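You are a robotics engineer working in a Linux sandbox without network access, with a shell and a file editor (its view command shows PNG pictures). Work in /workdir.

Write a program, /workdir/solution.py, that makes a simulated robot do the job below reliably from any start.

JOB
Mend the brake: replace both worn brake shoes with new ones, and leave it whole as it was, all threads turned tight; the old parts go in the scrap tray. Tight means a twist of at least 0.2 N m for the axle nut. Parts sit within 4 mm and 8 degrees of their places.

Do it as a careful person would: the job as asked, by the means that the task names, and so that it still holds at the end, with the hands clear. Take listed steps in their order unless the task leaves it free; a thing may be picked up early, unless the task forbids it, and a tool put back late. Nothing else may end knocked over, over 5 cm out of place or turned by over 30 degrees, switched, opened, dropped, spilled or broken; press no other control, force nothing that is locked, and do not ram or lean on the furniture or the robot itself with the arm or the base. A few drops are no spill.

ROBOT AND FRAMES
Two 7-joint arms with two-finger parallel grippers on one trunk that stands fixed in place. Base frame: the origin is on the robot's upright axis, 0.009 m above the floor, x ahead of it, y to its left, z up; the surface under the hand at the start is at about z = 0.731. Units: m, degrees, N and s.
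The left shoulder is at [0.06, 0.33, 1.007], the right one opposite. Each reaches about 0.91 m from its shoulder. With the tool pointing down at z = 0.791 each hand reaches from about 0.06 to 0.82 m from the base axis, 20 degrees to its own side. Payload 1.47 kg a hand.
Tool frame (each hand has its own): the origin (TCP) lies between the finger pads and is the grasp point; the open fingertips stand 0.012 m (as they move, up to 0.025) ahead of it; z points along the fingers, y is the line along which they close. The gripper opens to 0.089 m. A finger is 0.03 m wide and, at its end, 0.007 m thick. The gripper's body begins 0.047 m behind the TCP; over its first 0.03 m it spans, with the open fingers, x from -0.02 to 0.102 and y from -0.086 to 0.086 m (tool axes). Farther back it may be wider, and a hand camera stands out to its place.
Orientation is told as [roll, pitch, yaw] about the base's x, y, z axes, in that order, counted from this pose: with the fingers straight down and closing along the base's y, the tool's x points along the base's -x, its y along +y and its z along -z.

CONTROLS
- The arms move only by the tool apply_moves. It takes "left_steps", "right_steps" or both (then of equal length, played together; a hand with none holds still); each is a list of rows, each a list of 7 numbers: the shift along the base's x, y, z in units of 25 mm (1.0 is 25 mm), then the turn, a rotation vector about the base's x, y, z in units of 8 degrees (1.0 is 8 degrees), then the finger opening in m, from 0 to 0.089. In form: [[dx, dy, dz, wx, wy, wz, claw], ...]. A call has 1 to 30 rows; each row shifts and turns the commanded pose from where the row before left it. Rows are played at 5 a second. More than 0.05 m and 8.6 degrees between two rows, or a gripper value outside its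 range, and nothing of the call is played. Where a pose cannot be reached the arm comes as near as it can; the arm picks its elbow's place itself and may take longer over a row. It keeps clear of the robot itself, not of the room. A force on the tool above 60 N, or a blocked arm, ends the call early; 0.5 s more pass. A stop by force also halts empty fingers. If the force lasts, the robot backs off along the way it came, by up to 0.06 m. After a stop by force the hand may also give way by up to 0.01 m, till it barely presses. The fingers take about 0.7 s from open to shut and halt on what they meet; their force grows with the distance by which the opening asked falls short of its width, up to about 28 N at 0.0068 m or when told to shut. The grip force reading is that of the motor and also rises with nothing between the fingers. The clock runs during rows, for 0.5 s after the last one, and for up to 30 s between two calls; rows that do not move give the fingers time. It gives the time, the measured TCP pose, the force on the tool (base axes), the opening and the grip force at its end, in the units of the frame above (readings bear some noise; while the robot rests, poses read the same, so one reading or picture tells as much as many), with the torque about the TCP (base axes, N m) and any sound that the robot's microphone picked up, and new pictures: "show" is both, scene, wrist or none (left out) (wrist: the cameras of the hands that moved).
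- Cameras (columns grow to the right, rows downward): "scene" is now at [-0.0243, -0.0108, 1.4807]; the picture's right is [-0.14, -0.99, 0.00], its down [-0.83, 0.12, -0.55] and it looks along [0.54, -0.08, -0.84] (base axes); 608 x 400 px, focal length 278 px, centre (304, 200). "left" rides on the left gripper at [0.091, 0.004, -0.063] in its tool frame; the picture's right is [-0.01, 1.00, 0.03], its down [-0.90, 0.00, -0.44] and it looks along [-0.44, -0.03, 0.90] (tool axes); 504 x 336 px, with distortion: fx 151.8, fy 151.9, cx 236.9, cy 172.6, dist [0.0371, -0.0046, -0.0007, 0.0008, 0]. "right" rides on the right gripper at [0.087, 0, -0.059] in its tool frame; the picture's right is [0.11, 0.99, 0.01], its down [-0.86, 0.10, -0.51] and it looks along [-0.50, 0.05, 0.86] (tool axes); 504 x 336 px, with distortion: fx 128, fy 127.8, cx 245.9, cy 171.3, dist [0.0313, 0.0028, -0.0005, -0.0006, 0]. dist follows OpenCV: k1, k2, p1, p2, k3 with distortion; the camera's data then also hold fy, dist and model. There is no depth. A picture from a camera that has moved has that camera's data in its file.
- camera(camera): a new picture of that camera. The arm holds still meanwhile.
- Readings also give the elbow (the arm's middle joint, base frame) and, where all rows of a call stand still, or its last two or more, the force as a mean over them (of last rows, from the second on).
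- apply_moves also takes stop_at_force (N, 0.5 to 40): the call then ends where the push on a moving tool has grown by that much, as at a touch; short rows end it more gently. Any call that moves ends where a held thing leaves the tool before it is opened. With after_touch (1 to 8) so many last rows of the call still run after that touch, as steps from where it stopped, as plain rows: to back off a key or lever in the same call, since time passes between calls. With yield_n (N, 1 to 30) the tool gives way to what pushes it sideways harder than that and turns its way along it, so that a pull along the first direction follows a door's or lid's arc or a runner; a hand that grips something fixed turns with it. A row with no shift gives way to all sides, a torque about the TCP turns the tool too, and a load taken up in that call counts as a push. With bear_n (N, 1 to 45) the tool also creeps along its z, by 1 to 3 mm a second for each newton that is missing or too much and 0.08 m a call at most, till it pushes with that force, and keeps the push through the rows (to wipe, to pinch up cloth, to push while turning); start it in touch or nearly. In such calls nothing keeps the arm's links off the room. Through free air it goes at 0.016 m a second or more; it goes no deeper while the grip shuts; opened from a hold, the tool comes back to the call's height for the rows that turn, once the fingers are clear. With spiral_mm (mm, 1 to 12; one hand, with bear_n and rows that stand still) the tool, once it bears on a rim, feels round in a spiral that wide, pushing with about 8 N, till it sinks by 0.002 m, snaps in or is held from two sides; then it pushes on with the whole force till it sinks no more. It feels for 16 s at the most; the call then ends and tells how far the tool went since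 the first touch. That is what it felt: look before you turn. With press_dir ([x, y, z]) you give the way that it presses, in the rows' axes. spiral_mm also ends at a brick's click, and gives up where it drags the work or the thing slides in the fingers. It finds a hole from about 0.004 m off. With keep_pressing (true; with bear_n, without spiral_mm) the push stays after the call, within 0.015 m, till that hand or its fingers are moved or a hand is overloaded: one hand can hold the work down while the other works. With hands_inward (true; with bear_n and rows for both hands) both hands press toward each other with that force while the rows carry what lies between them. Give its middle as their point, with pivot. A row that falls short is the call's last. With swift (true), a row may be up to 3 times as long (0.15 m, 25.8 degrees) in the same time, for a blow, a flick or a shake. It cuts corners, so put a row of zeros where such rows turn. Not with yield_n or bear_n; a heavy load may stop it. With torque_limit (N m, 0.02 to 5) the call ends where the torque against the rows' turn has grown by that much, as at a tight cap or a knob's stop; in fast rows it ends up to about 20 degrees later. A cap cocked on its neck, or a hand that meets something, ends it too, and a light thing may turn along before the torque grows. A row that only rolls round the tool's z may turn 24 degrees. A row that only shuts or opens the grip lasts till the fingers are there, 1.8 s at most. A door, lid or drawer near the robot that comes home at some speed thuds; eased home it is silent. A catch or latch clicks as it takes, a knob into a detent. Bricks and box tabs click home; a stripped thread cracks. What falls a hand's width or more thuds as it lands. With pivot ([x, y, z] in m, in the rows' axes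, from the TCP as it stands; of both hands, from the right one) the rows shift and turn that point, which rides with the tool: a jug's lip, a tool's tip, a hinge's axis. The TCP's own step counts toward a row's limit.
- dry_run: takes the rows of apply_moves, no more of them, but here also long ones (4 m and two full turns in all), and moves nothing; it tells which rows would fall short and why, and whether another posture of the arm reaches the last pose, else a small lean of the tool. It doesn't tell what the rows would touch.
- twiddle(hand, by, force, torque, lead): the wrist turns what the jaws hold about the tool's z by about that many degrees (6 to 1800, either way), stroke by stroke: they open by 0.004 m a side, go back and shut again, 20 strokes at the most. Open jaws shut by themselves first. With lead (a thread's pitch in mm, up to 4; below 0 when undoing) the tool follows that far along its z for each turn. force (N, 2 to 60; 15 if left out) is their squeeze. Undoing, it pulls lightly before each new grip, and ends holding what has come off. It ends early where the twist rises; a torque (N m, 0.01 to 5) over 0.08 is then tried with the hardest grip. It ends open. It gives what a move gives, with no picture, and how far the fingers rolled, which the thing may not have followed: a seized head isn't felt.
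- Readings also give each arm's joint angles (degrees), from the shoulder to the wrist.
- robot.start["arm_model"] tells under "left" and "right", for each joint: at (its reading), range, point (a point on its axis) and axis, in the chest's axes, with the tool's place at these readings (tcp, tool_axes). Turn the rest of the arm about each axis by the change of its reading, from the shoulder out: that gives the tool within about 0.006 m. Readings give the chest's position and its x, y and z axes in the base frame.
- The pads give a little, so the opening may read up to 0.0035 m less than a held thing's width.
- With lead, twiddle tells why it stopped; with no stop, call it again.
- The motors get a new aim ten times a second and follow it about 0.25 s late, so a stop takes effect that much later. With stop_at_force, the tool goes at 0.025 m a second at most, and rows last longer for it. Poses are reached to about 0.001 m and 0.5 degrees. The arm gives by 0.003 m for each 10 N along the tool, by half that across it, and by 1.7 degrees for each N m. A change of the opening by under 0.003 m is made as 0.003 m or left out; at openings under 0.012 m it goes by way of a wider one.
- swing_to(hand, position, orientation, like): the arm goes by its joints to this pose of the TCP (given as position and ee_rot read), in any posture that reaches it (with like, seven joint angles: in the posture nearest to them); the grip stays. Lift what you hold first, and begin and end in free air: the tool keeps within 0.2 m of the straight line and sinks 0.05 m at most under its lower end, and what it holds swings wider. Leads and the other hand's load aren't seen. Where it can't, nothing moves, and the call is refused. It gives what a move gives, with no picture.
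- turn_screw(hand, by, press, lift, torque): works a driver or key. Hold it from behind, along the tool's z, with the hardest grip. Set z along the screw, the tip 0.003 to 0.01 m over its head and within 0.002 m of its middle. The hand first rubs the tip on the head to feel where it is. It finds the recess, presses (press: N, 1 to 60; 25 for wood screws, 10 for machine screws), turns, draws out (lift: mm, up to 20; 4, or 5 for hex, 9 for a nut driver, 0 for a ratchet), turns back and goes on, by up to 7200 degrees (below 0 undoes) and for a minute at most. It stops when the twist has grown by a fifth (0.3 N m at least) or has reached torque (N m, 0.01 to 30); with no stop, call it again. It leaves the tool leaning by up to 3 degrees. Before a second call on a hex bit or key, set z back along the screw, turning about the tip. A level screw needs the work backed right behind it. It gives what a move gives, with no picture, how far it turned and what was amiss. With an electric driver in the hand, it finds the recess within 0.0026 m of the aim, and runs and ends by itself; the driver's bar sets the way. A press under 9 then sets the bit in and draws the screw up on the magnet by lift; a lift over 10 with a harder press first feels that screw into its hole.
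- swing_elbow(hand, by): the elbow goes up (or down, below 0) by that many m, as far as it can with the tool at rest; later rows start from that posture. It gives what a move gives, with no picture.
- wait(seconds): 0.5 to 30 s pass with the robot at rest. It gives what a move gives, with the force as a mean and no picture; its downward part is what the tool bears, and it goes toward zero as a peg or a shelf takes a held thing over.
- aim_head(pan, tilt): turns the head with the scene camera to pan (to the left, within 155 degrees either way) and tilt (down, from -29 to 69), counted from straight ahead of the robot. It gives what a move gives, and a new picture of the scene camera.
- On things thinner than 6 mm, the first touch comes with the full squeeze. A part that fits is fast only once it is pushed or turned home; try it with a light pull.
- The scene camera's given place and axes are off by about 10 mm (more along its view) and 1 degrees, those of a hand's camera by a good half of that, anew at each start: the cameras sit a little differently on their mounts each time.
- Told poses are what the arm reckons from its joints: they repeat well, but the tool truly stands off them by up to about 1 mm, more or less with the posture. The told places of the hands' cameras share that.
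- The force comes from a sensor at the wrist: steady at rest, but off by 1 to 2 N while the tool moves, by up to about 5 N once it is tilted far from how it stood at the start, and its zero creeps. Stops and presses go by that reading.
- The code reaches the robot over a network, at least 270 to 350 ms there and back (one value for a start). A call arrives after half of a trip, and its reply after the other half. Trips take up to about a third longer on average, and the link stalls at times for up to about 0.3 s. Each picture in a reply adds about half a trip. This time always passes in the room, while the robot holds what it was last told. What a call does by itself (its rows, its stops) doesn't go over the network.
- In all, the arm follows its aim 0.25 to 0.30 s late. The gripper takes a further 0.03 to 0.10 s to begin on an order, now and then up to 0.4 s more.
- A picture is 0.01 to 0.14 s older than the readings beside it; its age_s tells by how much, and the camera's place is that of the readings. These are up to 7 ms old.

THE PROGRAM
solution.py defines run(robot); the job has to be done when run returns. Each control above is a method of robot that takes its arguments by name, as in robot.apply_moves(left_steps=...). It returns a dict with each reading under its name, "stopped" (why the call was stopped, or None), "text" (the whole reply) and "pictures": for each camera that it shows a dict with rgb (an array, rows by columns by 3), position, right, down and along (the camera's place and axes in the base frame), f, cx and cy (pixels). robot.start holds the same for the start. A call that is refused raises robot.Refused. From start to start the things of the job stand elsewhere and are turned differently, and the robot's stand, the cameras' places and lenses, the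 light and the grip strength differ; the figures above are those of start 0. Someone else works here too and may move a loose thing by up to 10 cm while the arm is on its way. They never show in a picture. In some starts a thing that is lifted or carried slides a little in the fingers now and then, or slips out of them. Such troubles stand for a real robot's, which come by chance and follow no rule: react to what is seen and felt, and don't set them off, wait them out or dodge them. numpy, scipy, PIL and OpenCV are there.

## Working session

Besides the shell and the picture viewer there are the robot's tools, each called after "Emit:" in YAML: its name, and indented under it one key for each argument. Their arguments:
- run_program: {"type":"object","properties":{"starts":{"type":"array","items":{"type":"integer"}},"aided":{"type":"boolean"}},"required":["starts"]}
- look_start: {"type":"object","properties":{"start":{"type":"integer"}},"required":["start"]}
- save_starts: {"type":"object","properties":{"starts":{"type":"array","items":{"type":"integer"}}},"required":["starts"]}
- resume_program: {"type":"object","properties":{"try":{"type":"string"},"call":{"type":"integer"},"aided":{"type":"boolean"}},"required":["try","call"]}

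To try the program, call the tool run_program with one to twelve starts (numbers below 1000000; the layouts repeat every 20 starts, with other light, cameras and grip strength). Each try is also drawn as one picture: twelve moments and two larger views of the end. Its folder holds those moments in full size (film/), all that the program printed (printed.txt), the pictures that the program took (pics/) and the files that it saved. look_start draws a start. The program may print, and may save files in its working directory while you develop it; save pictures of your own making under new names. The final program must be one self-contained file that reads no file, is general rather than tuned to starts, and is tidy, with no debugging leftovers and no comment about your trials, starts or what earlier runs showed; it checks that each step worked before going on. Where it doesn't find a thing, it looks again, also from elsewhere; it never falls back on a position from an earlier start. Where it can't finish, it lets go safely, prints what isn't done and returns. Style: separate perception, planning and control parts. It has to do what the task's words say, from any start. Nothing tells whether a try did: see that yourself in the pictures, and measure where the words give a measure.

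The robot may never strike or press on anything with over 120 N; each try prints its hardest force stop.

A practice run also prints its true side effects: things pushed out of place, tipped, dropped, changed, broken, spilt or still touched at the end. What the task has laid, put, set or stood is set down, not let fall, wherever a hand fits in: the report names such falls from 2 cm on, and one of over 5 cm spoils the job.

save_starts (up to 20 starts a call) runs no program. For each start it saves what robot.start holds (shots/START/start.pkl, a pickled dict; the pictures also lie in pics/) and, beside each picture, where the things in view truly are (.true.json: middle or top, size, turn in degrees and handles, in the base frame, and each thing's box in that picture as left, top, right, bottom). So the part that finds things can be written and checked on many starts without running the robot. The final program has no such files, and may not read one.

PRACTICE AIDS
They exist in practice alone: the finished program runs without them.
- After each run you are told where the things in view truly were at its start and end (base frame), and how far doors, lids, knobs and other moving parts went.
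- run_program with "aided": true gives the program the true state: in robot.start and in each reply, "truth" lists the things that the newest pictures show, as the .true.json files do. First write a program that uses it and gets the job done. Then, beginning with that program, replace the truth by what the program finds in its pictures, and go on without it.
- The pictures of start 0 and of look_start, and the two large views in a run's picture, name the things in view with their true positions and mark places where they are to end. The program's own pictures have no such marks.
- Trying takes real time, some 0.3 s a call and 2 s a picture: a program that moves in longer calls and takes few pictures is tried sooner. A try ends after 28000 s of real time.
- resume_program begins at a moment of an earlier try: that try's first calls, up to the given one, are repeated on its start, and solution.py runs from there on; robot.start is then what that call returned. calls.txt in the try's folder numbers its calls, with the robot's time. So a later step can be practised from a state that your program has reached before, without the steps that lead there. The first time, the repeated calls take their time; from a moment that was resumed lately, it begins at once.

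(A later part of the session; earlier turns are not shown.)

```bash
cd /workdir && cat dev/src/30_scene.py
```

```text
# ======================================================================================
# Perception: the bench and the things on it
# ======================================================================================

BENCH_HEIGHT = 0.735  # a first guess; the hand cameras measure it
CRUISE = 0.17         # the TCP's height over the bench at which a hand passes over all that stands on it
SEARCH_REACH = 0.12   # how far round a point a hand that turns over it sees well


class Bench:
    """A map in the brake's frame: where the bench is, and how high unknown things may stand on it."""

    CELL = 0.0025
    CORNER, SIZE = np.array([-0.5, -0.35]), (440, 270)
    LEVELS = np.arange(0, 0.2, 0.005)

    def __init__(self, frame):
        self.frame = frame
        cells = np.stack(np.meshgrid(*map(np.arange, self.SIZE)), -1)
        self.ground = transform(frame, np.insert(self.CORNER + cells * self.CELL, 2, 0, 2))
        self.top = np.zeros(cells.shape[:2], bool)
        self.heights = np.zeros(cells.shape[:2], np.float32)

    def cells(self, points):
        """The columns and rows under these points, and the points' heights."""
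        local = transform(inv(self.frame), points)
        return (local[..., :2] - self.CORNER) / self.CELL, local[..., 2]

    def under(self, points):
        """The same as an index into the map."""
        cells, heights = self.cells(points)
        cells = np.clip(np.rint(cells).astype(int), 0, np.array(self.SIZE) - 1)
        return (cells[..., 1], cells[..., 0]), heights

    def inside(self, points):
        """How far these points lie from the bench's edges."""
        return cv2.distanceTransform(np.uint8(self.top), cv2.DIST_L2, 5)[self.under(points)[0]] * self.CELL

    def _read(self, view, metal, known):
        """Masks of the cells where a view shows wood grain, the wood's colour, a known thing, anything."""
        pixels = view.project(self.ground)
        seen, tints = view.sees(pixels), sample(view.tints, pixels)
        explained = seen & (sample(cv2.dilate(view.mask(known), np.ones((5, 5))), pixels) > 0)
        light = np.log(blurred(sample(view.image, pixels).mean(2), 0.8) + 8)
        across, along = (np.sqrt(blurred(slope ** 2, 1.6)) for slope in np.gradient(light))
        grain = seen & ~explained & (across > 2 * along) & (across < 0.06)
        grey = view.tints[view.mask(metal) > view.finger_mask]
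        if not grain.any() or not len(grey):
            return [np.zeros_like(seen)] * 4
        wood = np.median(tints[grain], 0)
        contrast = wood - np.median(grey, 0)
        depth = (tints - wood) @ contrast / (contrast @ contrast)
        stray = norm(tints - wood - depth[..., None] * contrast, axis=2)
        wooden = seen & ~explained & (depth > -0.35) & (depth < 0.9) & (stray < 0.025 + 0.1 * norm(contrast))
        grain = without_specks(grain & wooden, 5)
        _, patches = cv2.connectedComponents(without_specks(wooden, 3).astype(np.uint8))
        return grain, np.isin(patches, patches[grain]), explained, seen

    def survey(self, views, metal, known):
        grain, wooden, explained, seen = np.swapaxes([self._read(view, metal, known) for view in views], 0, 1)
        rows, columns = np.nonzero(grain.sum(0) > 1)
        if len(rows) < 2000:
            raise Setback("the bench top is not to be seen")
        self.top[:] = False
        self.top[int(np.percentile(rows, 0.5)) - 3:, int(np.percentile(columns, 0.5)) - 3:columns.max()] = True
        foreign = (seen & ~explained).any(0) | ~seen.any(0)
        foreign &= norm(self.ground - self.frame[:3, 3], axis=2) > 0.115
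        foreign &= ~np.any([body.fills(self.ground + 2 * MM * UP) for body in known], 0)
        filled = without_specks(self.top & foreign & ~wooden.any(0), 9)
        self.heights[:] = 0
        for level in self.LEVELS:
            for view, clear in zip(views, wooden):
                under, height = self.cells(view.pose[:3, 3])
                shrink = max(0.01, 1 - level / height)
                toward_eye = np.c_[shrink * np.eye(2), (1 - shrink) * under]
                filled &= cv2.warpAffine(clear.astype(np.uint8), toward_eye, self.SIZE) == 0
            self.heights[filled] = level + self.LEVELS[1]
        self._lean_leaflet()

    def _lean_leaflet(self):
        """The board at the back of the bench leans away, which its outline on the wood does not tell."""
        depth = cv2.distanceTransform(np.uint8(self.heights > 0), cv2.DIST_L2, 5) * self.CELL
        back = transform(inv(self.frame), self.ground)[..., 1] > 0.1
        self.heights[back] = np.minimum(self.heights, 0.03 + 3.2 * depth)[back]

    def tray_guesses(self, view):
        """The tray as a view from above may show it: each vividly orange patch that has its shape."""
        pixels = view.project(self.ground + UP * TRAY.prisms[0].top * MM)
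        seen = view.sees(pixels)
        orange = sample(view.tints[..., 0] - view.tints[..., 2], pixels) * seen
        for least in np.linspace(*np.percentile(orange[seen], (60, 97)), 7)[2:-1]:
            patches = without_specks(orange > least, 3).astype(np.uint8)
            for border in cv2.findContours(patches, cv2.RETR_EXTERNAL, cv2.CHAIN_APPROX_SIMPLE)[0]:
                middle, sides, angle = cv2.minAreaRect(border)
                scale = np.r_[np.sort(sides)[::-1] * self.CELL / MM / np.ptp(TRAY.prisms[0].outline, axis=0), 1]
                if abs(scale - 1).max() < 0.16 and cv2.contourArea(cv2.convexHull(border)) > 0.8 * np.prod(sides):
                    place = shift(*self.CORNER + np.array(middle) * self.CELL)
                    yield Body(TRAY, self.frame @ place @ turn(z=angle + 90 * (sides[0] < sides[1])), scale)


class Room:
    """The free space over the bench. Its methods take rows of points and answer for each row."""

    LEVELS = np.arange(1, 200) * MM

    def __init__(self, bench, bodies):
        self.bench, self.heights = bench, bench.heights.copy()
        for body in bodies:
            cells, heights = bench.under(transform(body.placing, body.shape.faces))
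            np.maximum.at(self.heights, cells, heights)

    @cached_property
    def _distances(self):
        """For each level, how far each cell is from what reaches higher, in quarters of a cell; below 0 inside it."""
        def depth(mask):
            return (cv2.distanceTransform(np.uint8(mask), cv2.DIST_L2, 5) - 0.5).clip(0, 31) * 4

        return np.array([np.int8(depth(self.heights <= level) - depth(self.heights > level)) for level in self.LEVELS])

    def beside(self, points):
        """How far points are, sideways, from anything that reaches higher than they are."""
        cells, heights = self.bench.under(points)
        levels = np.searchsorted(self.LEVELS[:-1], heights + MM)
        return np.where(heights > -0.008, self._distances[(levels, *cells)], -99).min(-1) / 4 * Bench.CELL

    def above(self, points, berth):
        """How far points are over all that lies under them or within a berth of that, small strays allowed for."""
        cells, heights = self.bench.under(points)
        round_about = cv2.getStructuringElement(cv2.MORPH_ELLIPSE, (2 * round(berth / Bench.CELL) + 1,) * 2)
        return (heights - cv2.dilate(np.maximum(self.heights, 0.01), round_about)[cells]).min(-1)


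@dataclass(eq=False)
class Part(Body):
    """A loose part of the brake."""
    name: str = ""
    level: float = 0.0  # the height of its foot in the brake (mm)
    entry: float = 0.0  # the height of its foot where it meets its pin, its holes or the axle (mm)
    period: int = 360   # it looks the same after this turn
    lying: np.ndarray = field(default_factory=lambda: np.eye(4))  # how it rests on a level surface

    @property
    def side(self):
        """Of a shoe: 1 for the right seat, -1 for the left."""
        return int(np.sign(round(self.shape.middle[0], 2)))

    @property
    def radius(self):
        return self.shape.radius * self.scale

    @property
    def footprint(self):
        return thinned(np.r_[self.shape.points * MM, [self.shape.middle]] * (1, 1, 0), 0.008) * self.scale

    @property
    def turnover(self):
        """The motion that lays it on its other face."""
        return about((0, 0, self.shape.middle[2] * self.scale), turn(y=180))

    @property
    def flat(self):
        return abs(self.pose[2, 2]) > 0.99

    def distinct(self, poses, count):
        """The first poses that differ clearly from those before them."""
        marks = self.shape.middle + self.shape.radius * np.array([UP, (self.period == 360, 0, 0), (0, 0, 0)])
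        places, chosen = transform(np.array(poses), marks).reshape(len(poses), -1), []
        for index, place in enumerate(places):
            if len(chosen) < count and (norm(places[chosen] - place, axis=1) > 0.004 + 0.4 * self.radius).all():
                chosen.append(index)
        return [poses[index] for index in chosen]


# What a part whose faces need not be told apart is once it has been turned over.
OTHER_FACE = {NUT: NUT, WASHER: WASHER, **dict(zip(WORN_SHOES, WORN_SHOES[::-1]))}

SEEN = 0.3                               # the agreement from which a thing counts as found
CLEAR = 0.25                             # the clarity from which a thing in an unknown attitude does
STILL_THERE = 0.21                       # the agreement for a thing that is known to have lain there
LEVEL_SPREAD = (3, 3, 0.2, 0.1, 0.1, 5)  # how a thing that lies flat may be off


def spot_brake(view):
    """The closed brake in a picture of the head camera, roughly."""
    eye, along = view.pose[:3, 3], view.pose[:3, 2]
    brake = Body(CLOSED_BRAKE, shift(*eye + along * (BENCH_HEIGHT - eye[2]) / along[2]) @ turn(z=-90), 0.965)
    poses = search(brake, spun(brake, brake.pose, range(-21, 22, 7)), [view], 0.38, 0.003)
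    score, brake.pose = best_fit(brake, poses, [view], [], LEVEL_SPREAD)
    if score < 0.8 * SEEN:
        raise Setback("the brake is not to be seen")
    return brake


def adjust_together(camera, views, brake, spread):
    """Correct a hand camera's place, together with the place, the turn and the size of the closed brake."""
    pose, scale, correction = brake.pose, brake.scale, camera.correction

    def arrange(numbers):
        camera.correction = correction @ nudge(numbers[:6])
        brake.pose, brake.scale = pose @ nudge([*numbers[6:9], 0, 0, numbers[9]]), scale + numbers[10]

    adjust(lambda: outlines(brake, views) + finger_outlines(views), arrange, (3, 3, 4, 0.7, 0.7, 0.7, *spread),
           (14, 7, 3, 1.5, 1))


def calibrate(camera, views, brake, first):
    """Correct a hand camera's place by the closed brake; the first camera also measures the brake."""
    align_with_fingers(camera, views)
    spread = (3, 3, 5, 2, 0.03) if first else (1, 1, 0.5, 0.2, 0.001)
    if first:
        poses = [search(brake, [shift(z=rise * MM) @ brake.pose], views[:3], 0.059, 0.002, 1)[0]
                 for rise in range(-16, 17, 8)]
        _, pose = best_fit(brake, poses, views, [], (4, 4, 6, 0.001, 0.001, 3), (4, 2))
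        brake.pose = shift(*pose[:3, 3]) @ turn(z=bearing(pose[:3, 0]))
        adjust_together(camera, views, brake, spread)
        turned = [replace(brake, pose=shift(*brake.pose[:3, 3]) @ turn(z=yaw - 90)) for yaw in range(-42, 43, 3)]
        brake.pose = max(turned, key=lambda trial: agreement(outlines(trial, views))).pose
    adjust_together(camera, views, brake, spread)
    if agreement(outlines(brake, views)) < 0.8 * SEEN:
        raise Setback(f"the {camera.name} hand's camera does not show the brake clearly")


class Scene:
    """What is known of the brake, its parts, the tray and the bench."""

    def __init__(self, brake):
        self.frame, self.scale = brake.pose, brake.scale
        self.cruise = self.frame[2, 3] + CRUISE
        self.bench = Bench(self.frame)
        self.stand = Body(STAND, self.frame, self.scale)
        self.tray = None
        self.nut = self._seated(NUT, "axle nut", NUT_LEVEL, AXLE_TOP, period=60)
        self.washer = self._seated(WASHER, "washer", WASHER_LEVEL, AXLE_TOP, period=30)
        self.drum = self._seated(DRUM, "drum", DRUM_LEVEL, AXLE_TOP, period=90)
        self.spring = self._seated(SPRING, "return spring", SPRING_LEVEL, SPRING_LEVEL + 7.5,
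                                   lying=shift(z=-4.4 * MM * self.scale) @ turn(x=-6.5))
        self.worn_shoes = self.shoes(WORN_SHOES, "worn")
        self.new_shoes = []
        self.blocked = []  # places where something unseen kept a part from being set down

    def _seated(self, shape, name, level, entry, **traits):
        part = Part(shape, None, self.scale, name, level, entry, **traits)
        return replace(part, pose=self.seat(part))

    def shoes(self, shapes, age):
        return [self._seated(shape, f"{age} {name} shoe", SHOE_LEVEL, SHOE_LEVEL + 20)
                for shape, name in zip(shapes, ("right", "left"))]

    @property
    def parts(self):
        return [self.nut, self.washer, self.drum, self.spring, *self.worn_shoes, *self.new_shoes]

    @property
    def bodies(self):
        return [body for body in (self.stand, self.tray, *self.parts) if body]

    def seat(self, part, swung=0):
        """A part's place in the brake; for a shoe also swung out about its pin by an angle."""
        pin = np.array([part.side * PIN[0], PIN[1], 0]) * self.scale * MM
        return self.stand.pose @ shift(z=part.level * MM * self.scale) @ about(pin, turn(z=part.side * swung))

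    def on_brake(self, poses):
        place = (inv(self.frame) @ poses)[..., :3, 3]
        return (norm(place[..., :2], axis=-1) < 0.03) & (place[..., 2] > 0.02)

    def on_axle(self, part):
        return norm((part.middle - self.frame[:3, 3])[:2]) < 0.005

    def in_tray(self, part):
        place = transform(inv(self.tray.placing), part.points)
        return (abs(place[:, :2]) < TRAY.high[:2]).all() and place[:, 2].min() < TRAY_FLOOR + 4

    def others(self, part):
        return [body for body in self.bodies if body is not part]

    def room(self, moving, reserved=()):
        return Room(self.bench, [*self.others(moving), *reserved])

    def find_nut(self, views):
        """How the nut sits on the axle."""
        poses = [self.seat(self.nut) @ shift(z=0.002) @ turn(z=yaw) for yaw in range(0, 60, 10)]
        score, self.nut.pose = best_fit(self.nut, poses, views, self.bodies, (0.2, 0.2, 2, 0.1, 0.1, 8))
        if score < STILL_THERE:
            raise Setback("the axle nut is not to be seen")

    def find_tray(self, views):
        def measure(tray):
            pose, scale, doubt = (tray.pose, self.tray.scale, 0.001) if self.tray else (tray.pose, tray.scale, 0.03)

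            def arrange(numbers):
                tray.pose, tray.scale = pose @ nudge([*numbers[:2], 0, 0, 0, numbers[2]]), scale + numbers[3:]

            adjust(lambda: outlines(tray, views, self.others(self.tray)), arrange, (3, 3, 1, *[doubt] * 3))
            return agreement(outlines(tray, views, self.others(self.tray)))

        guesses = [tray for view in views for tray in self.bench.tray_guesses(view)]
        if not guesses:
            raise Setback("the scrap tray is not to be seen")
        self.tray = max(guesses, key=measure)

    def candidates(self, part, views, centre, reach, count):
        """The likeliest poses of a part that lies on the bench about a point, with their agreements."""
        pose = shift(*centre[:2], self.frame[2, 3]) @ shift(*-part.shape.middle[:2]) @ part.lying
        cell = np.clip(part.shape.radius / 15, 0.0012, 0.0025)
        poses = search(part, spun(part, pose, np.arange(0, part.period, 7.5)), views, reach, cell, count)
        return [best_fit(part, [pose], views, self.bodies, LEVEL_SPREAD) for pose in poses]

    def find_new_shoes(self, views):
        """The likeliest pair of a right and a left shoe on the bench."""
        shoes, self.new_shoes = self.shoes(NEW_SHOES, "new"), []
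        found = [[(score, replace(shoe, pose=pose))
                  for score, pose in self.candidates(shoe, views, transform(self.frame, (0.15, 0, 0)), 0.3, 5)]
                 for shoe in shoes]
        pairs = [(one + other, [right, left]) for (one, right), (other, left) in itertools.product(*found)
                 if min(one, other) > SEEN and norm(right.middle - left.middle) > 0.035]
        if not pairs:
            raise Setback("the new shoes are not to be seen")
        _, self.new_shoes = max(pairs, key=lambda pair: pair[0])

    def confirm(self, part, view):
        """Correct a part's pose by a close view. Tells whether it is where it was thought to be."""
        spread = (2, 2, 0.2, 0.1, 0.1, 4) if part.flat else (1, 1, 1, 1, 1, 1)
        score, pose = best_fit(part, [part.pose], [view], self.bodies, spread, (4, 2, 1))
        found = score > STILL_THERE and norm(replace(part, pose=pose).middle - part.middle) < 0.006
        if found:
            part.pose = pose
        return found

    def missing(self, view, but=None):
        """The loose things beside the brake that a view should show and does not."""
        return [body for body in (self.tray, *self.parts)
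                if body is not but and not self.on_brake(body.pose) and norm(body.middle[:2] - view.pose[:2, 3]) < 0.3
                and len(Outline(view, body, self.bodies).points) > len(body.shape.rims) / 4
                and best_fit(body, [body.pose], [view], self.bodies, LEVEL_SPREAD)[0] < 0.8 * STILL_THERE]

    def follow(self, part, view):
        """Correct the pose of a part in the fingers, where it may have slid or tipped."""
        score, pose = best_fit(part, [part.pose], [view], self.bodies, (1.5, 1.5, 1, 2, 2, 2), (4, 2, 1))
        tips = view.tool @ shift(z=finger_reach(view.opening))
        slid = [tips @ shift(z=slide) @ turn(*tipping) @ inv(tips) @ part.pose
                for slide in (0.002, 0.006) for tipping in [(0, 0), *arc(9)[::15]]]
        other_score, other_pose = best_fit(part, slid, [view], self.bodies, (1.5, 1.5, 1.5, 3, 3, 2), (3, 1.5))
        if max(score, other_score) > STILL_THERE:
            part.pose = other_pose if other_score > 1.25 * score else pose

    def _guesses(self, part, views, centre):
        """Poses that a part which may lie in any attitude about a point could have."""
        reach = SEARCH_REACH + part.radius
        low, high = (np.r_[centre[:2] + way * reach, self.frame[2, 3] + z] for way, z in ((-1, -0.004), (1, 0.135)))
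        edges = EdgeField(views, self.others(part), low, high, 0.0025 if part.radius < 0.02 else 0.003)
        spacing = 12 if part.radius > 0.02 else 18
        poses = [part.pose, *(self.seat(part, swung) for swung in (range(0, 33, 8) if part.side else [0]))]
        for leans in ([(0, 0), (180, 0)], directions(spacing, spacing, 180 - spacing)):
            tilts = [turn(y=lean) @ turn(z=heading) @ part.lying for lean, heading in leans if heading < part.period]
            poses += part.distinct(edges.search(part, tilts, range(0, 360, spacing * 2 // 3)), 10)
        return poses

    def locate(self, part, views, centre):
        """Look for a part that may lie in any attitude about a point. Tells whether it was found."""
        others = self.others(part)

        def best(poses, spread=(3, 3, 3, 6, 6, 6)):
            trials = [replace(part, pose=best_fit(part, [pose], views, others, spread, (3, 1.5))[1]) for pose in poses]
            merits = [clarity(outlines(trial, views, others)) * self._likelihood(trial, others) for trial in trials]
            return max(merits), trials[np.argmax(merits)]

        _, found = best(self._guesses(part, views, centre))
        merit, found = best([found.pose @ end @ turn(z=angle) for angle in range(-21, 22, 7)
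                             for end in (np.eye(4), turn(z=180) @ part.turnover)])
        flat_merit, flat = best(self._laid_flat(found, others), LEVEL_SPREAD)
        if max(merit, flat_merit) < CLEAR:
            return False
        part.pose = flat.pose if flat_merit > 0.85 * merit else found.pose
        if part.pose[2, 2] < 0 and part.shape in OTHER_FACE:
            part.pose, part.shape = part.pose @ part.turnover, OTHER_FACE[part.shape]
        return True

    def _likelihood(self, part, others):
        """1 if a part can lie like this; less if it floats or reaches into other things."""
        points, depth = part.points, 0.003
        cells, heights = self.bench.under(points)
        unknown = cv2.erode(self.bench.heights, np.ones((7, 7)))[cells]
        buried = np.any([heights < unknown - depth, ~self.bench.top[cells], *(body.fills(points) for body in others)], 0)
        under = points[:, None] + np.array([(x, y, z) for x, y in [(0, 0), *arc(4)[::15]] for z in (-2, -4, -6)]) * MM
        borne = (heights < self.bench.heights[cells] + 2 * depth).any() or any(b.fills(under).any() for b in others)
        return np.interp(buried.mean(), (0.15, 0.5), (1, 0.3)) * (1 if borne and heights.min() > -2 * depth else 0.5)

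    def _laid_flat(self, part, others):
        """Poses of a part at its place, but flat on the nearest level surface."""
        face = part.turnover if part.pose[2, 2] < 0 else np.eye(4)
        lying = np.eye(4) if self.on_brake(part.pose) or part.pose[2, 2] < 0 else part.lying
        flat = replace(part, pose=turn(z=bearing((part.pose @ face)[:3, 0])) @ lying @ face)
        x, y, z = part.middle - flat.middle
        levels = [self.frame[2, 3], self.seat(part)[2, 3]] + [
            transform(body.placing, (0, 0, prism.top))[2] for body in others for prism in body.shape.prisms
            if norm((body.middle - part.middle)[:2]) < body.shape.radius]
        return spun(part, shift(x, y, min(levels, key=lambda level: abs(level - z))) @ flat.pose, (0, -20, 20))

    def sight_stand(self, view):
        """Take the stand's place as this arm in this posture sees it."""
        self.stand.pose = self.frame
        refine(self.stand, [view], self.bodies, (0.7, 0.7, 0.1, 0.01, 0.01, 0.2), (2, 1))
```

```bash
cd /workdir && cat dev/src/40_planning.py dev/src/50_control.py
```

```text
# ======================================================================================
# Planning: what each arm reaches, how to take a part, and where to put it
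# ======================================================================================

def squeeze(margin, least, ample):
    """The cost of a margin: 0 if it is ample, growing to 1 at the least that will do, infinite below that."""
    return np.where(margin < least, np.inf, np.clip((ample - margin) / (ample - least), 0, 1) ** 2)


class Kinematics:
    """Reach and postures of one arm, from the model that the robot tells."""

    NEAREST = 0.2  # how near to the upright through its shoulder the hand may work

    def __init__(self, start, side):
        model = start["arm_model"][side]
        chest = shift(*start["chest position"])
        chest[:3, :3] = np.transpose(start["chest axes"])
        self.points = transform(chest, model["point"])
        self.axes = np.array(model["axis"]) @ chest[:3, :3].T
        self.readings = np.array(model["at"])
        self.tool = chest @ shift(*model["tcp"])
        self.tool[:3, :3] = chest[:3, :3] @ np.transpose(model["tool_axes"])
        self.shoulder, elbow, wrist = self.points[[1, 3, 5]]
        self.length = norm(elbow - self.shoulder) + norm(wrist - elbow)
        self.wrist = transform(inv(self.tool), wrist)

    def outward(self, pose):
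        """The bearing of a pose from the shoulder."""
        return bearing(pose[..., :3, 3] - self.shoulder)

    def radius(self, pose):
        return norm(pose[..., :2, 3] - self.shoulder[:2], axis=-1)

    def roll(self, pose):
        """How far the last joint stands from its middle in the upright posture."""
        return (bearing(pose[..., :3, 0]) - self.outward(pose) + 180) % 360 - 180

    def spare_reach(self, pose):
        x, y, z, _ = (inv(pose) @ np.r_[self.shoulder, 1]).T
        return self.length - np.hypot(np.hypot(x, y) - norm(self.wrist[:2]), z - self.wrist[2])

    def strain(self, pose):
        """0 for an easy pose, more near the limits of the arm, infinite beyond them."""
        return (squeeze(self.spare_reach(pose), 0.004, 0.04) + squeeze(180 - abs(self.roll(pose)), 12, 35)
                + squeeze(self.radius(pose), self.NEAREST, 0.34))

    def within_reach(self, pose, spare=0.02):
        """The pose, shifted toward or away from the shoulder as far as it takes to have some reach to spare."""
        outward = transform(turn(z=self.outward(pose)), (1, 0, 0))
        while self.spare_reach(pose) < spare and self.radius(pose) > 0.3:
            pose = shift(*-0.004 * outward) @ pose
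        return shift(*outward * max(0, self.NEAREST + 2 * spare - self.radius(pose))) @ pose

    def posture(self, pose):
        """Joint angles for a pose, with the elbow up in the plane of the arm."""
        sense = np.sign(self.axes[0, 2])
        joints = np.array([sense * self.outward(pose), 20, 0, 100, 0, 60, -sense * self.roll(pose)], float)
        for _ in range(60):
            moved, columns = np.eye(4), []
            for axis, point, angle in zip(self.axes, self.points, joints - self.readings):
                columns.append((moved[:3, :3] @ axis, transform(moved, point)))
                moved = moved @ shift(*point) @ turn(*axis * angle) @ shift(*-point)
            tool = moved @ self.tool
            slopes = np.array([np.r_[np.cross(axis, tool[:3, 3] - point), axis / 4, (i == 2) / 20]
                               for i, (axis, point) in enumerate(columns)])
            miss = np.r_[pose[:3, 3] - tool[:3, 3], np.radians(rotation_between(tool, pose)) / 4,
                         -np.radians(joints[2]) / 20]
            step = np.degrees(np.linalg.solve(slopes @ slopes.T + 1e-4 * np.eye(7), slopes @ miss))
            joints += step * min(1, 15 / abs(step).max())
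            if abs(step).max() < 0.01:
                break
        return joints

    def rest(self):
        """A pose out of the way of the other arm and of the head's view."""
        x, y, z = self.shoulder
        return shift(x + 0.24, y + np.sign(y) * 0.16, z + 0.09) @ turn(z=-np.sign(y) * 30) @ DOWN

    def wound(self, pose, joints):
        """The roll of a pose that the arm is in, counted on past half a turn if its wrist stands so."""
        roll = self.roll(pose)
        return roll - 360 * round((roll + np.sign(self.axes[0, 2]) * joints[6]) / 360)

    def route(self, start, joints, end, count, bulge=0.0):
        """So many poses from the arm's pose to another on an arc about the shoulder, which may bulge outward."""
        ends = [(self.outward(pose), self.radius(pose), pose[2, 3], roll, share)
                for pose, roll, share in ((start, self.wound(start, joints), 0), (end, self.roll(end), 1))]
        lean = rotation_between(leaning(start), leaning(end))
        return np.array([shift(*self.shoulder[:2]) @ turn(z=outward) @ shift(radius + bulge * np.sin(np.pi * share), 0, z)
                         @ turn(z=roll) @ turn(*lean * share) @ leaning(start)
                         for outward, radius, z, roll, share in np.linspace(*ends, count)])


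def leaning(pose):
    """The turn of a tool pose without its heading."""
    return turn(z=-bearing(pose[:3, 0])) @ shift(*-pose[:3, 3]) @ pose


def looking_down(arm, place):
    """The tool's pose that has its camera look down on a place, from high enough to see well round it."""
    eye = shift(z=np.clip(arm.camera.focal * 1.9 * MM, 0.3, 0.42)) @ place
    attitude = turn(z=arm.kinematics.outward(eye)) @ turn(y=-33) @ DOWN
    return arm.kinematics.within_reach(shift(*eye[:3, 3]) @ attitude @ shift(*-arm.camera.bracket[:3, 3]))


@dataclass
class Grip:
    tool: np.ndarray  # the tool's pose in the part's frame
    width: float
    opening: float
    cost: float = 0.0
    fitting: bool = True     # the part can be put on the brake in this grip
    cant: np.ndarray = None  # how the part is tilted when it is let go, if it cannot be laid flat in this grip

    @property
    def flat(self):
        return self.cant is None

    @cached_property
    def hand(self):
        """Points on the underside of the open fingers, the camera and the wrist, in the part's frame."""
        half, tips = self.opening / 2 / MM, finger_reach(self.width) / MM
        profile = [(1, 0), (7, 0), (13, 10), (20, 24), (28, 30), (35, 38), (42, 46), (48, 52)]
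        fingers = [(x * (15 if back < 20 else 18), side * (half + out), tips - back)
                   for out, back in profile for x in np.linspace(-1, 1, 5) for side in (-1, 1)]
        camera = [(x, y, -44) for x in range(35, 111, 15) for y in range(-40, 41, 16)]
        wrist = [(x, y, z) for x, y in arc(47)[::6] for z in (-90, -170)]
        return transform(self.tool, MM * np.array(fingers + camera + wrist))


def pinch(part, place, heading, width, play, lean=0, heel=1.5, **remarks):
    """A grip from above, with the fingertips at a place (mm) of the part's drawing.

    If the hand leans, the fingers' lowest corners stand a little (heel) behind that place.
    """
    width *= part.scale * MM
    corner = shift(-heel * MM) @ turn(y=-lean) @ shift(0.015) if lean else np.eye(4)
    tips = shift(*np.array(place) * part.scale * MM) @ turn(z=heading) @ corner
    return Grip(tips @ shift(z=finger_reach(width)) @ DOWN, width, width + play * MM, **remarks)


def edgewise(part, radius, height, angles, width, inward=True):
    """Grips by the faces, for a part that stands on edge: the fingertips reach to a radius (mm) of its drawing."""
    width, result = width * part.scale * MM, []
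    for angle, roll in itertools.product(angles, (90, 270)):
        tips = turn(z=angle) @ shift(*np.array([radius, 0, height]) * part.scale * MM) @ turn(z=0 if inward else 180)
        cant = about(part.shape.middle, turn(*tips[:3, 1] * -42))
        cant[2, 3] -= transform(cant, part.shape.points * part.scale * MM)[:, 2].min()
        tool = tips @ turn(y=90) @ turn(z=roll) @ shift(z=finger_reach(width)) @ DOWN
        result.append(Grip(tool, width, width + 0.016, 1.0, False, inv(part.lying) @ cant))
    return result


def grips(part):
    """The ways to take a part."""
    def across(height, headings, width, play, cost=0, fitting=True):
        return [pinch(part, (0, 0, height), heading, width, play, lean, cost=cost + lean / 15, fitting=fitting and not lean)
                for heading in headings for lean in (0, 12, 24, 35)]

    if part.shape is NUT:
        return (across(2, range(30, 360, 60), 19, 20) + across(2, range(30, 360, 60), 19, 8, cost=1)
                + edgewise(part, 1, 5.5, range(0, 360, 30), 11))
    if part.shape is WASHER:
        return across(0.5, range(0, 360, 15), 31.8, 9) + edgewise(part, 5, 2.5, range(0, 360, 30), 5)
    if part.shape is DRUM:
        return across(36, range(0, 360, 30), 43.4, 20)
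    if part.shape is SPRING:
        return (across(9.7, (90, 270), 58.8, 12) + across(9.7, (65, 115, 245, 295), 58.8, 12, cost=1.2, fitting=False)
                + edgewise(part, 19, 11.7, range(0, 181, 30), 8.5))
    width, play = (7, 10) if part.shape in WORN_SHOES else (8.5, 14)
    return ([pinch(part, transform(turn(z=part.side * angle), (part.side * 58, 0, 15.7)),
                   90 + part.side * angle + reverse, width, play, lean, heel=5,
                   cost=(angle / 40) ** 2 + lean / 25, fitting=abs(angle) <= 12 and not (reverse or lean))
             for angle in range(-48, 37, 12) for reverse in (0, 180) for lean in (0, 35)]
            + [grip for reach, thickness, inward in ((48, 24, True), (49, 5.5, False))
               for grip in edgewise(part, reach, 12, 90 - part.side * np.arange(50, 141, 15), thickness, inward)])


@dataclass
class Move:
    cost: float
    arm: "Arm" = None
    grip: Grip = None
    goal: np.ndarray = None
    stopover: bool = False  # the part is only set down here, to be taken anew


class Planner:
    """Chooses the arm, the grip, the place and the way for each move of a part."""

    SWUNG_OUT = 17  # a shoe goes on and off its pin turned outward, so that an upright hand clears the axle
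    BERTH = 0.015   # what is carried keeps this far from all else

    def __init__(self, scene, arms):
        self.scene, self.arms = scene, arms
        self._grips = {}

    def grips(self, part):
        if (part, part.shape) not in self._grips:
            self._grips[part, part.shape] = grips(part)
        return self._grips[part, part.shape]

    def nearest_arm(self, pose):
        return min(self.arms, key=lambda arm: abs(arm.kinematics.radius(pose) - 0.42) + arm.resting / 20)

    def strain(self, arm, tools):
        overhead = np.minimum(arm.kinematics.strain(at_height(tools, self.scene.cruise)), 2)
        return arm.kinematics.strain(tools) + overhead + squeeze(-tools[..., 2, 2], 0.5, 0.95)

    def _effort(self, arm, grip, poses, room):
        effort = self.strain(arm, poses @ grip.tool)
        reached = np.isfinite(effort)
        margin = room.beside(transform(poses[reached], grip.hand))
        crowding = np.where(margin < MM, 6 + 8 * squeeze(margin, -0.008, MM), squeeze(margin, MM, 0.02))
        effort[reached] += crowding * np.where(self.scene.on_brake(poses[reached]), 0.5, 2)
        return effort

    def _best(self, part, goals, costs, room, allowed=lambda grip: True):
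        """The cheapest move of a part to one of these goals; its cost is infinite if there is none."""
        options = [Move(0, arm, arm.hold) for arm in self.arms if arm.load is part] or [
            Move(grip.cost + self._effort(arm, grip, part.pose[None], room)[0], arm, grip)
            for arm in self.arms for grip in filter(allowed, self.grips(part))]
        best = Move(np.inf)
        for option in sorted(options, key=lambda option: option.cost):
            hopeful = option.cost + costs < best.cost
            if hopeful.any():
                ends = goals[hopeful] if option.grip.flat else goals[hopeful] @ option.grip.cant
                total = option.cost + costs[hopeful] + self._effort(option.arm, option.grip, ends, room)
                if total.min() < best.cost:
                    best = replace(option, cost=total.min(), goal=ends[total.argmin()], stopover=not option.grip.flat)
        return best

    @staticmethod
    def _spots(part, surface, extent, turns, room):
        """Free places for a part on a level surface, with their costs."""
        lying = shift(*-part.shape.middle[:2] * part.scale) @ part.lying
        yaws = bearing((inv(surface) @ part.pose)[:3, 0]) + np.arange(turns) * 360 / turns
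        places = np.array([surface @ shift(x, y) for x in np.arange(*extent[:2], 0.01)
                           for y in np.arange(*extent[2:], 0.01)])
        poses = np.concatenate([places @ turn(z=yaw) @ lying for yaw in yaws])
        margins = room.beside(transform(poses, part.footprint))
        costs = squeeze(margins, 0.006, 0.03) + squeeze(margins, 0.006, 0.07) / 2
        return poses[np.isfinite(costs)], costs[np.isfinite(costs)]

    def _bench_spots(self, part, room):
        turns = 12 if part.period == 360 or not part.flat else 1
        poses, costs = self._spots(part, self.scene.frame, (-0.32, 0.35, -0.25, 0.06), turns, room)
        middles = transform(poses, part.shape.middle[None] * part.scale)[:, 0]
        costs += 2 * squeeze(self.scene.bench.inside(middles), 0.035, part.radius + 0.05)
        costs += norm(middles - self.scene.frame[:3, 3], axis=1)
        for body in (*self.scene.new_shoes, *self.scene.blocked):
            if body is not part and not self.scene.on_brake(body.pose):
                costs += squeeze(norm(middles - body.middle, axis=1) - part.radius, 0.04, 0.1)
        return poses[np.isfinite(costs)], costs[np.isfinite(costs)]

    def _toward(self, part, goals, costs, allowed):
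        """A move to one of these goals or, if that is much easier, to a place from which there is one."""
        room = self.scene.room(part)
        move = self._best(part, goals, costs, room, allowed)
        if move.cost > costs.min(initial=np.inf) + 1.3:
            spots, spot_costs = self._bench_spots(part, room)
            onward = np.full(len(spots), np.inf)
            ends = [Move(grip.cost + (costs + self._effort(arm, grip, goals, room)).min(), arm, grip)
                    for arm in self.arms for grip in self.grips(part) if grip.fitting]
            for end in sorted(ends, key=lambda end: end.cost)[:6]:
                onward = np.minimum(onward, end.cost + self._effort(end.arm, end.grip, spots, room))
            stopover = replace(self._best(part, spots, spot_costs + onward + 0.8, room), stopover=True)
            move = min(move, stopover, key=lambda move: move.cost)
        return self._checked(part, move)

    @staticmethod
    def _checked(part, move):
        if not np.isfinite(move.cost):
            raise Trouble(f"no hand has the reach and the room to move the {part.name}")
        return move

    def parking(self, part):
        """A move to a free place on the bench that leaves the best place for the drum free."""
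        drum, reserved = self.scene.drum, []
        if part is not drum and self.scene.on_brake(drum.pose):
            reserved = [replace(drum, pose=self.parking(drum).goal)]
        room = self.scene.room(part, reserved)
        poses, costs = self._bench_spots(part, room)
        turned = 1 - poses[:, :3, 0] @ part.pose[:3, 0]
        return self._checked(part, self._best(part, poses, costs + turned * part.flat, room))

    def scrapping(self, part):
        """A move of a worn shoe to the tray; from its seat it is only swung out at first."""
        if distance(part.pose, self.scene.seat(part)) < 0.006:
            move = self._best(part, self.landing(part)[None], np.zeros(1), self.scene.room(part), lambda grip: grip.flat)
            return self._checked(part, replace(move, stopover=True))
        floor = self.scene.tray.pose @ shift(z=TRAY_FLOOR * MM)
        poses, costs = self._spots(part, floor, (-0.06, 0.061, -0.04, 0.041), 24, self.scene.room(part))
        lengthwise = abs(poses[:, :3, 1] @ floor[:3, 0])
        along = transform(inv(floor) @ poses, part.shape.middle[None])[:, 0, 0]
        costs += 2 * lengthwise + squeeze(abs(along), 0, 0.05) * 4
        return self._toward(part, poses, costs, lambda grip: grip.flat)

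    def landing(self, part):
        """The pose in which a part is put on the brake."""
        return self.scene.seat(part, self.SWUNG_OUT)

    def fitting(self, part):
        yaws = [0] if part.shape is DRUM else range(0, 360, part.period)
        goals = np.array([self.landing(part) @ turn(z=yaw) for yaw in yaws])
        return self._toward(part, goals, np.zeros(len(goals)), lambda grip: grip.fitting)

    def way(self, arm, end):
        """Poses that take a hand and its load to over a pose, clear of all things and no higher than that takes."""
        room, load = self.scene.room(arm.load), arm.load
        points = transform(inv(arm.hold.tool), np.r_[arm.hold.hand, load.shape.points * load.scale * MM])
        roll = abs(arm.kinematics.roll(end) - arm.kinematics.wound(arm.aim, arm.joints))
        ways = []
        for bulge in (0, 0.04, -0.04, 0.08, -0.08):
            count = int((distance(arm.aim, end) + abs(bulge)) / 0.008 + roll / 8) + 2
            poses = arm.kinematics.route(arm.aim, arm.joints, end, count, bulge)
            heights = poses[:, 2, 3] + self.BERTH - room.above(transform(poses, points), self.BERTH)
            poses = at_height(poses, maximum_filter(heights, 3))
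            brink = self.scene.bench.inside(poses[:, :3, 3]) < 0.05
            costs = (heights - self.scene.frame[2, 3]) * 10 + np.minimum(arm.kinematics.strain(poses), 20) + 5 * brink
            ways.append((costs.sum(), poses))
        return min(ways, key=lambda way: way[0])[1]

    def sounding(self, arm):
        """A pose in which the fingertips, at the opening that is returned with it, touch a free place of the bench."""
        nut, room = self.scene.nut, self.scene.room(None)
        poses, costs = self._bench_spots(nut, room)
        trials = [pinch(nut, (0, 0, 0), heading, 19, 0) for heading in range(0, 360, 90)]
        totals = np.array([costs + self._effort(arm, grip, poses, room) for grip in trials])
        grip, spot = np.unravel_index(totals.argmin(), totals.shape)
        if not np.isfinite(totals.min()):
            raise Trouble(f"the {arm.side} hand reaches no free place of the bench")
        return poses[spot] @ trials[grip].tool, trials[grip].opening

    def lookouts(self, part):
        """Points to look round for a part: where it was last, then all over the bench, the nearest first."""
        last = np.minimum(transform(inv(self.scene.frame), part.middle), (np.inf, 0.08, 0))
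        grid = [(x, y, 0) for x in np.arange(-0.3, 0.4, 0.17) for y in (-0.13, 0.06)]
        return transform(self.scene.frame, [last, *sorted(grid, key=lambda point: norm(point - last))])

    def shutting(self, shoe):
        """The arm, and the tool's poses before and after, that push a swung-out shoe against the cam."""
        options = []
        for arm, heading, lean in itertools.product(self.arms, (90, 270), (0, 20, -20)):
            way = np.array([pose @ pinch(shoe, (shoe.side * radius, 0, 6), heading, 0, 0).tool
                            for pose, radius in ((self.landing(shoe), 84), (self.scene.seat(shoe), 64))])
            way = way @ about((0, 0, finger_reach(0)), turn(y=lean))
            cost = self.strain(arm, way).sum() + abs(lean) / 20 + (heading == 270) / 2 + arm.resting / 4
            options.append((cost, arm, way))
        cost, arm, way = min(options, key=lambda option: option[0])
        if not np.isfinite(cost):
            raise Trouble(f"no hand reaches round the {shoe.name}")
        return arm, *way


# ======================================================================================
# Control: one arm with its gripper and camera
# ======================================================================================

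WIDE = 0.089


class Arm:
    ROW_SHIFT, ROW_TURN, ROWS = 0.025, 8.0, 30

    def __init__(self, robot, side):
        self.robot, self.side = robot, side
        self.kinematics = Kinematics(robot.start, side)
        self.load, self.hold = None, None  # the part in the fingers, and the grip on it
        self.trim = np.eye(4)              # from heights as its camera sees them to heights as it feels them
        self.resting = False
        self._read(robot.start)
        self.aim, self.claw = self.pose, min(self.opening, WIDE)
        picture = robot.start["pictures"][side]
        self.camera = Camera(side, inv(self.pose) @ told_frame(picture), picture["f"])

    def _read(self, reply):
        angles = Rotation.from_euler("xyz", reply[f"{self.side}_ee_rot"], degrees=True)
        self.pose = shift(*reply[f"{self.side}_position"]) @ turn(*angles.as_rotvec(degrees=True)) @ turn(y=180)
        self.opening = reply[f"{self.side}_gripper_width"]
        self.joints, self.torque = reply[f"{self.side}_joint angles"], reply[f"{self.side}_torque"]
        self.stop = reply.get("stopped") or ("out of reach" if "out of reach" in reply.get("text", "") else "")
        if self.stop:
            self.aim = self.pose
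        if self.load:
            self.load.pose = self.pose @ inv(self.hold.tool)
            if "left the tool" in self.stop or self.opening < self.hold.width - 0.004:
                part, self.load = self.load, None
                raise Setback(f"the {part.name} slipped out of the fingers")

    @property
    def arrived(self):
        return not self.stop and distance(self.pose, self.aim) < 0.006 and norm(rotation_between(self.pose, self.aim)) < 3

    def _play(self, rows, **options):
        self._read(self.robot.apply_moves(**{f"{self.side}_steps": rows}, **options))

    def look(self):
        return View(self.robot.camera(camera=self.side)["pictures"][self.side], self.camera, self.opening)

    def grip(self, opening):
        self.claw = float(min(opening, WIDE))
        self._play([[0.0] * 6 + [self.claw]] * 2)

    def move(self, *targets, step=0.03, touch=None):
        """Go from pose to pose in straight lines, with touch only till that force is felt. Tells if nothing stopped it."""
        rows = []
        for target in targets:
            way, twist = target[:3, 3] - self.aim[:3, 3], rotation_between(self.aim, target)
            count = int(max(norm(way) / step, norm(twist) / self.ROW_TURN)) + 1
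            rows += [[*(np.r_[way / self.ROW_SHIFT, twist / self.ROW_TURN] / count).tolist(), self.claw]] * count
            self.aim = target
        for done in range(0, len(rows), self.ROWS):
            self._play(rows[done:done + self.ROWS], **({"stop_at_force": touch} if touch else {}))
            if self.stop:
                return False
        return True

    def feel(self, target, touch, step=0.005):
        """Go toward a pose till something is met twice at the same place. Tells how far the pose still is."""
        met = None
        for _ in range(12):
            if self.move(target, step=step, touch=touch) or met is not None and distance(met, self.pose) < 0.0015:
                break
            met = self.pose
        return distance(self.aim, target)

    def swing(self, target):
        """Go to a pose by the joints, into the upright posture; in a straight line if the robot finds no such way."""
        angles = Rotation.from_matrix((target @ turn(y=180))[:3, :3]).as_euler("xyz", degrees=True)
        self.resting = False
        try:
            reply = self.robot.swing_to(hand=self.side, position=target[:3, 3].tolist(), orientation=angles.tolist(),
                                        like=self.kinematics.posture(target).tolist())
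        except self.robot.Refused:
            self.move(*self.kinematics.route(self.aim, self.joints, target, 8)[1:])
        else:
            self.aim = target
            self._read(reply)
        if not self.arrived:
            raise Setback(f"the {self.side} arm did not get where it was sent")

    def rise(self, z):
        if self.aim[2, 3] < z - MM:
            self.move(at_height(self.aim, z))

    def travel(self, target, clear):
        """Go to a pose, or to the place over it at the clear height, without sinking below that."""
        self.rise(clear)
        target = self.kinematics.within_reach(at_height(target, max(clear, target[2, 3])), 0.004)
        stages = int(abs(self.kinematics.radius(target) - self.kinematics.radius(self.aim)) / 0.15) + 2
        for pose in self.kinematics.route(self.aim, self.joints, target, stages)[1:]:
            self.swing(pose)

    def retire(self, clear):
        if not self.resting:
            self.travel(self.kinematics.rest(), clear)
            self.resting = True

    def take(self, part, grip):
        self.hold = grip
        self.grip(0)
        if abs(self.opening - grip.width) > 0.0035:
            raise Setback(f"the fingers did not close on the {part.name}")
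        self.load, self.hold = part, replace(grip, width=self.opening)

    def release(self):
        """Open the fingers a little and draw them back."""
        self.load = None
        self.grip(min(self.hold.opening, self.hold.width + 0.011))
        self.move(self.aim @ shift(z=-0.03), step=0.01)

    def twiddle(self, **options):
        """Turn what is between the fingers stroke by stroke. Tells why that stopped, if it did."""
        self._read(self.robot.twiddle(hand=self.side, **options))
        self.aim, self.claw = self.pose, self.opening
        return self.stop

    def tighten(self, torque):
        """Shut the fingers and turn them clockwise, bit by bit, till they feel this torque. Tells the most they felt."""
        idle, felt = self.torque[2], [0.0]
        self.grip(0)
        while max(felt) < torque and len(felt) < 26:
            self.move(self.aim @ turn(z=2.5))
            felt.append(self.torque[2] - idle)
        return max(felt)
```

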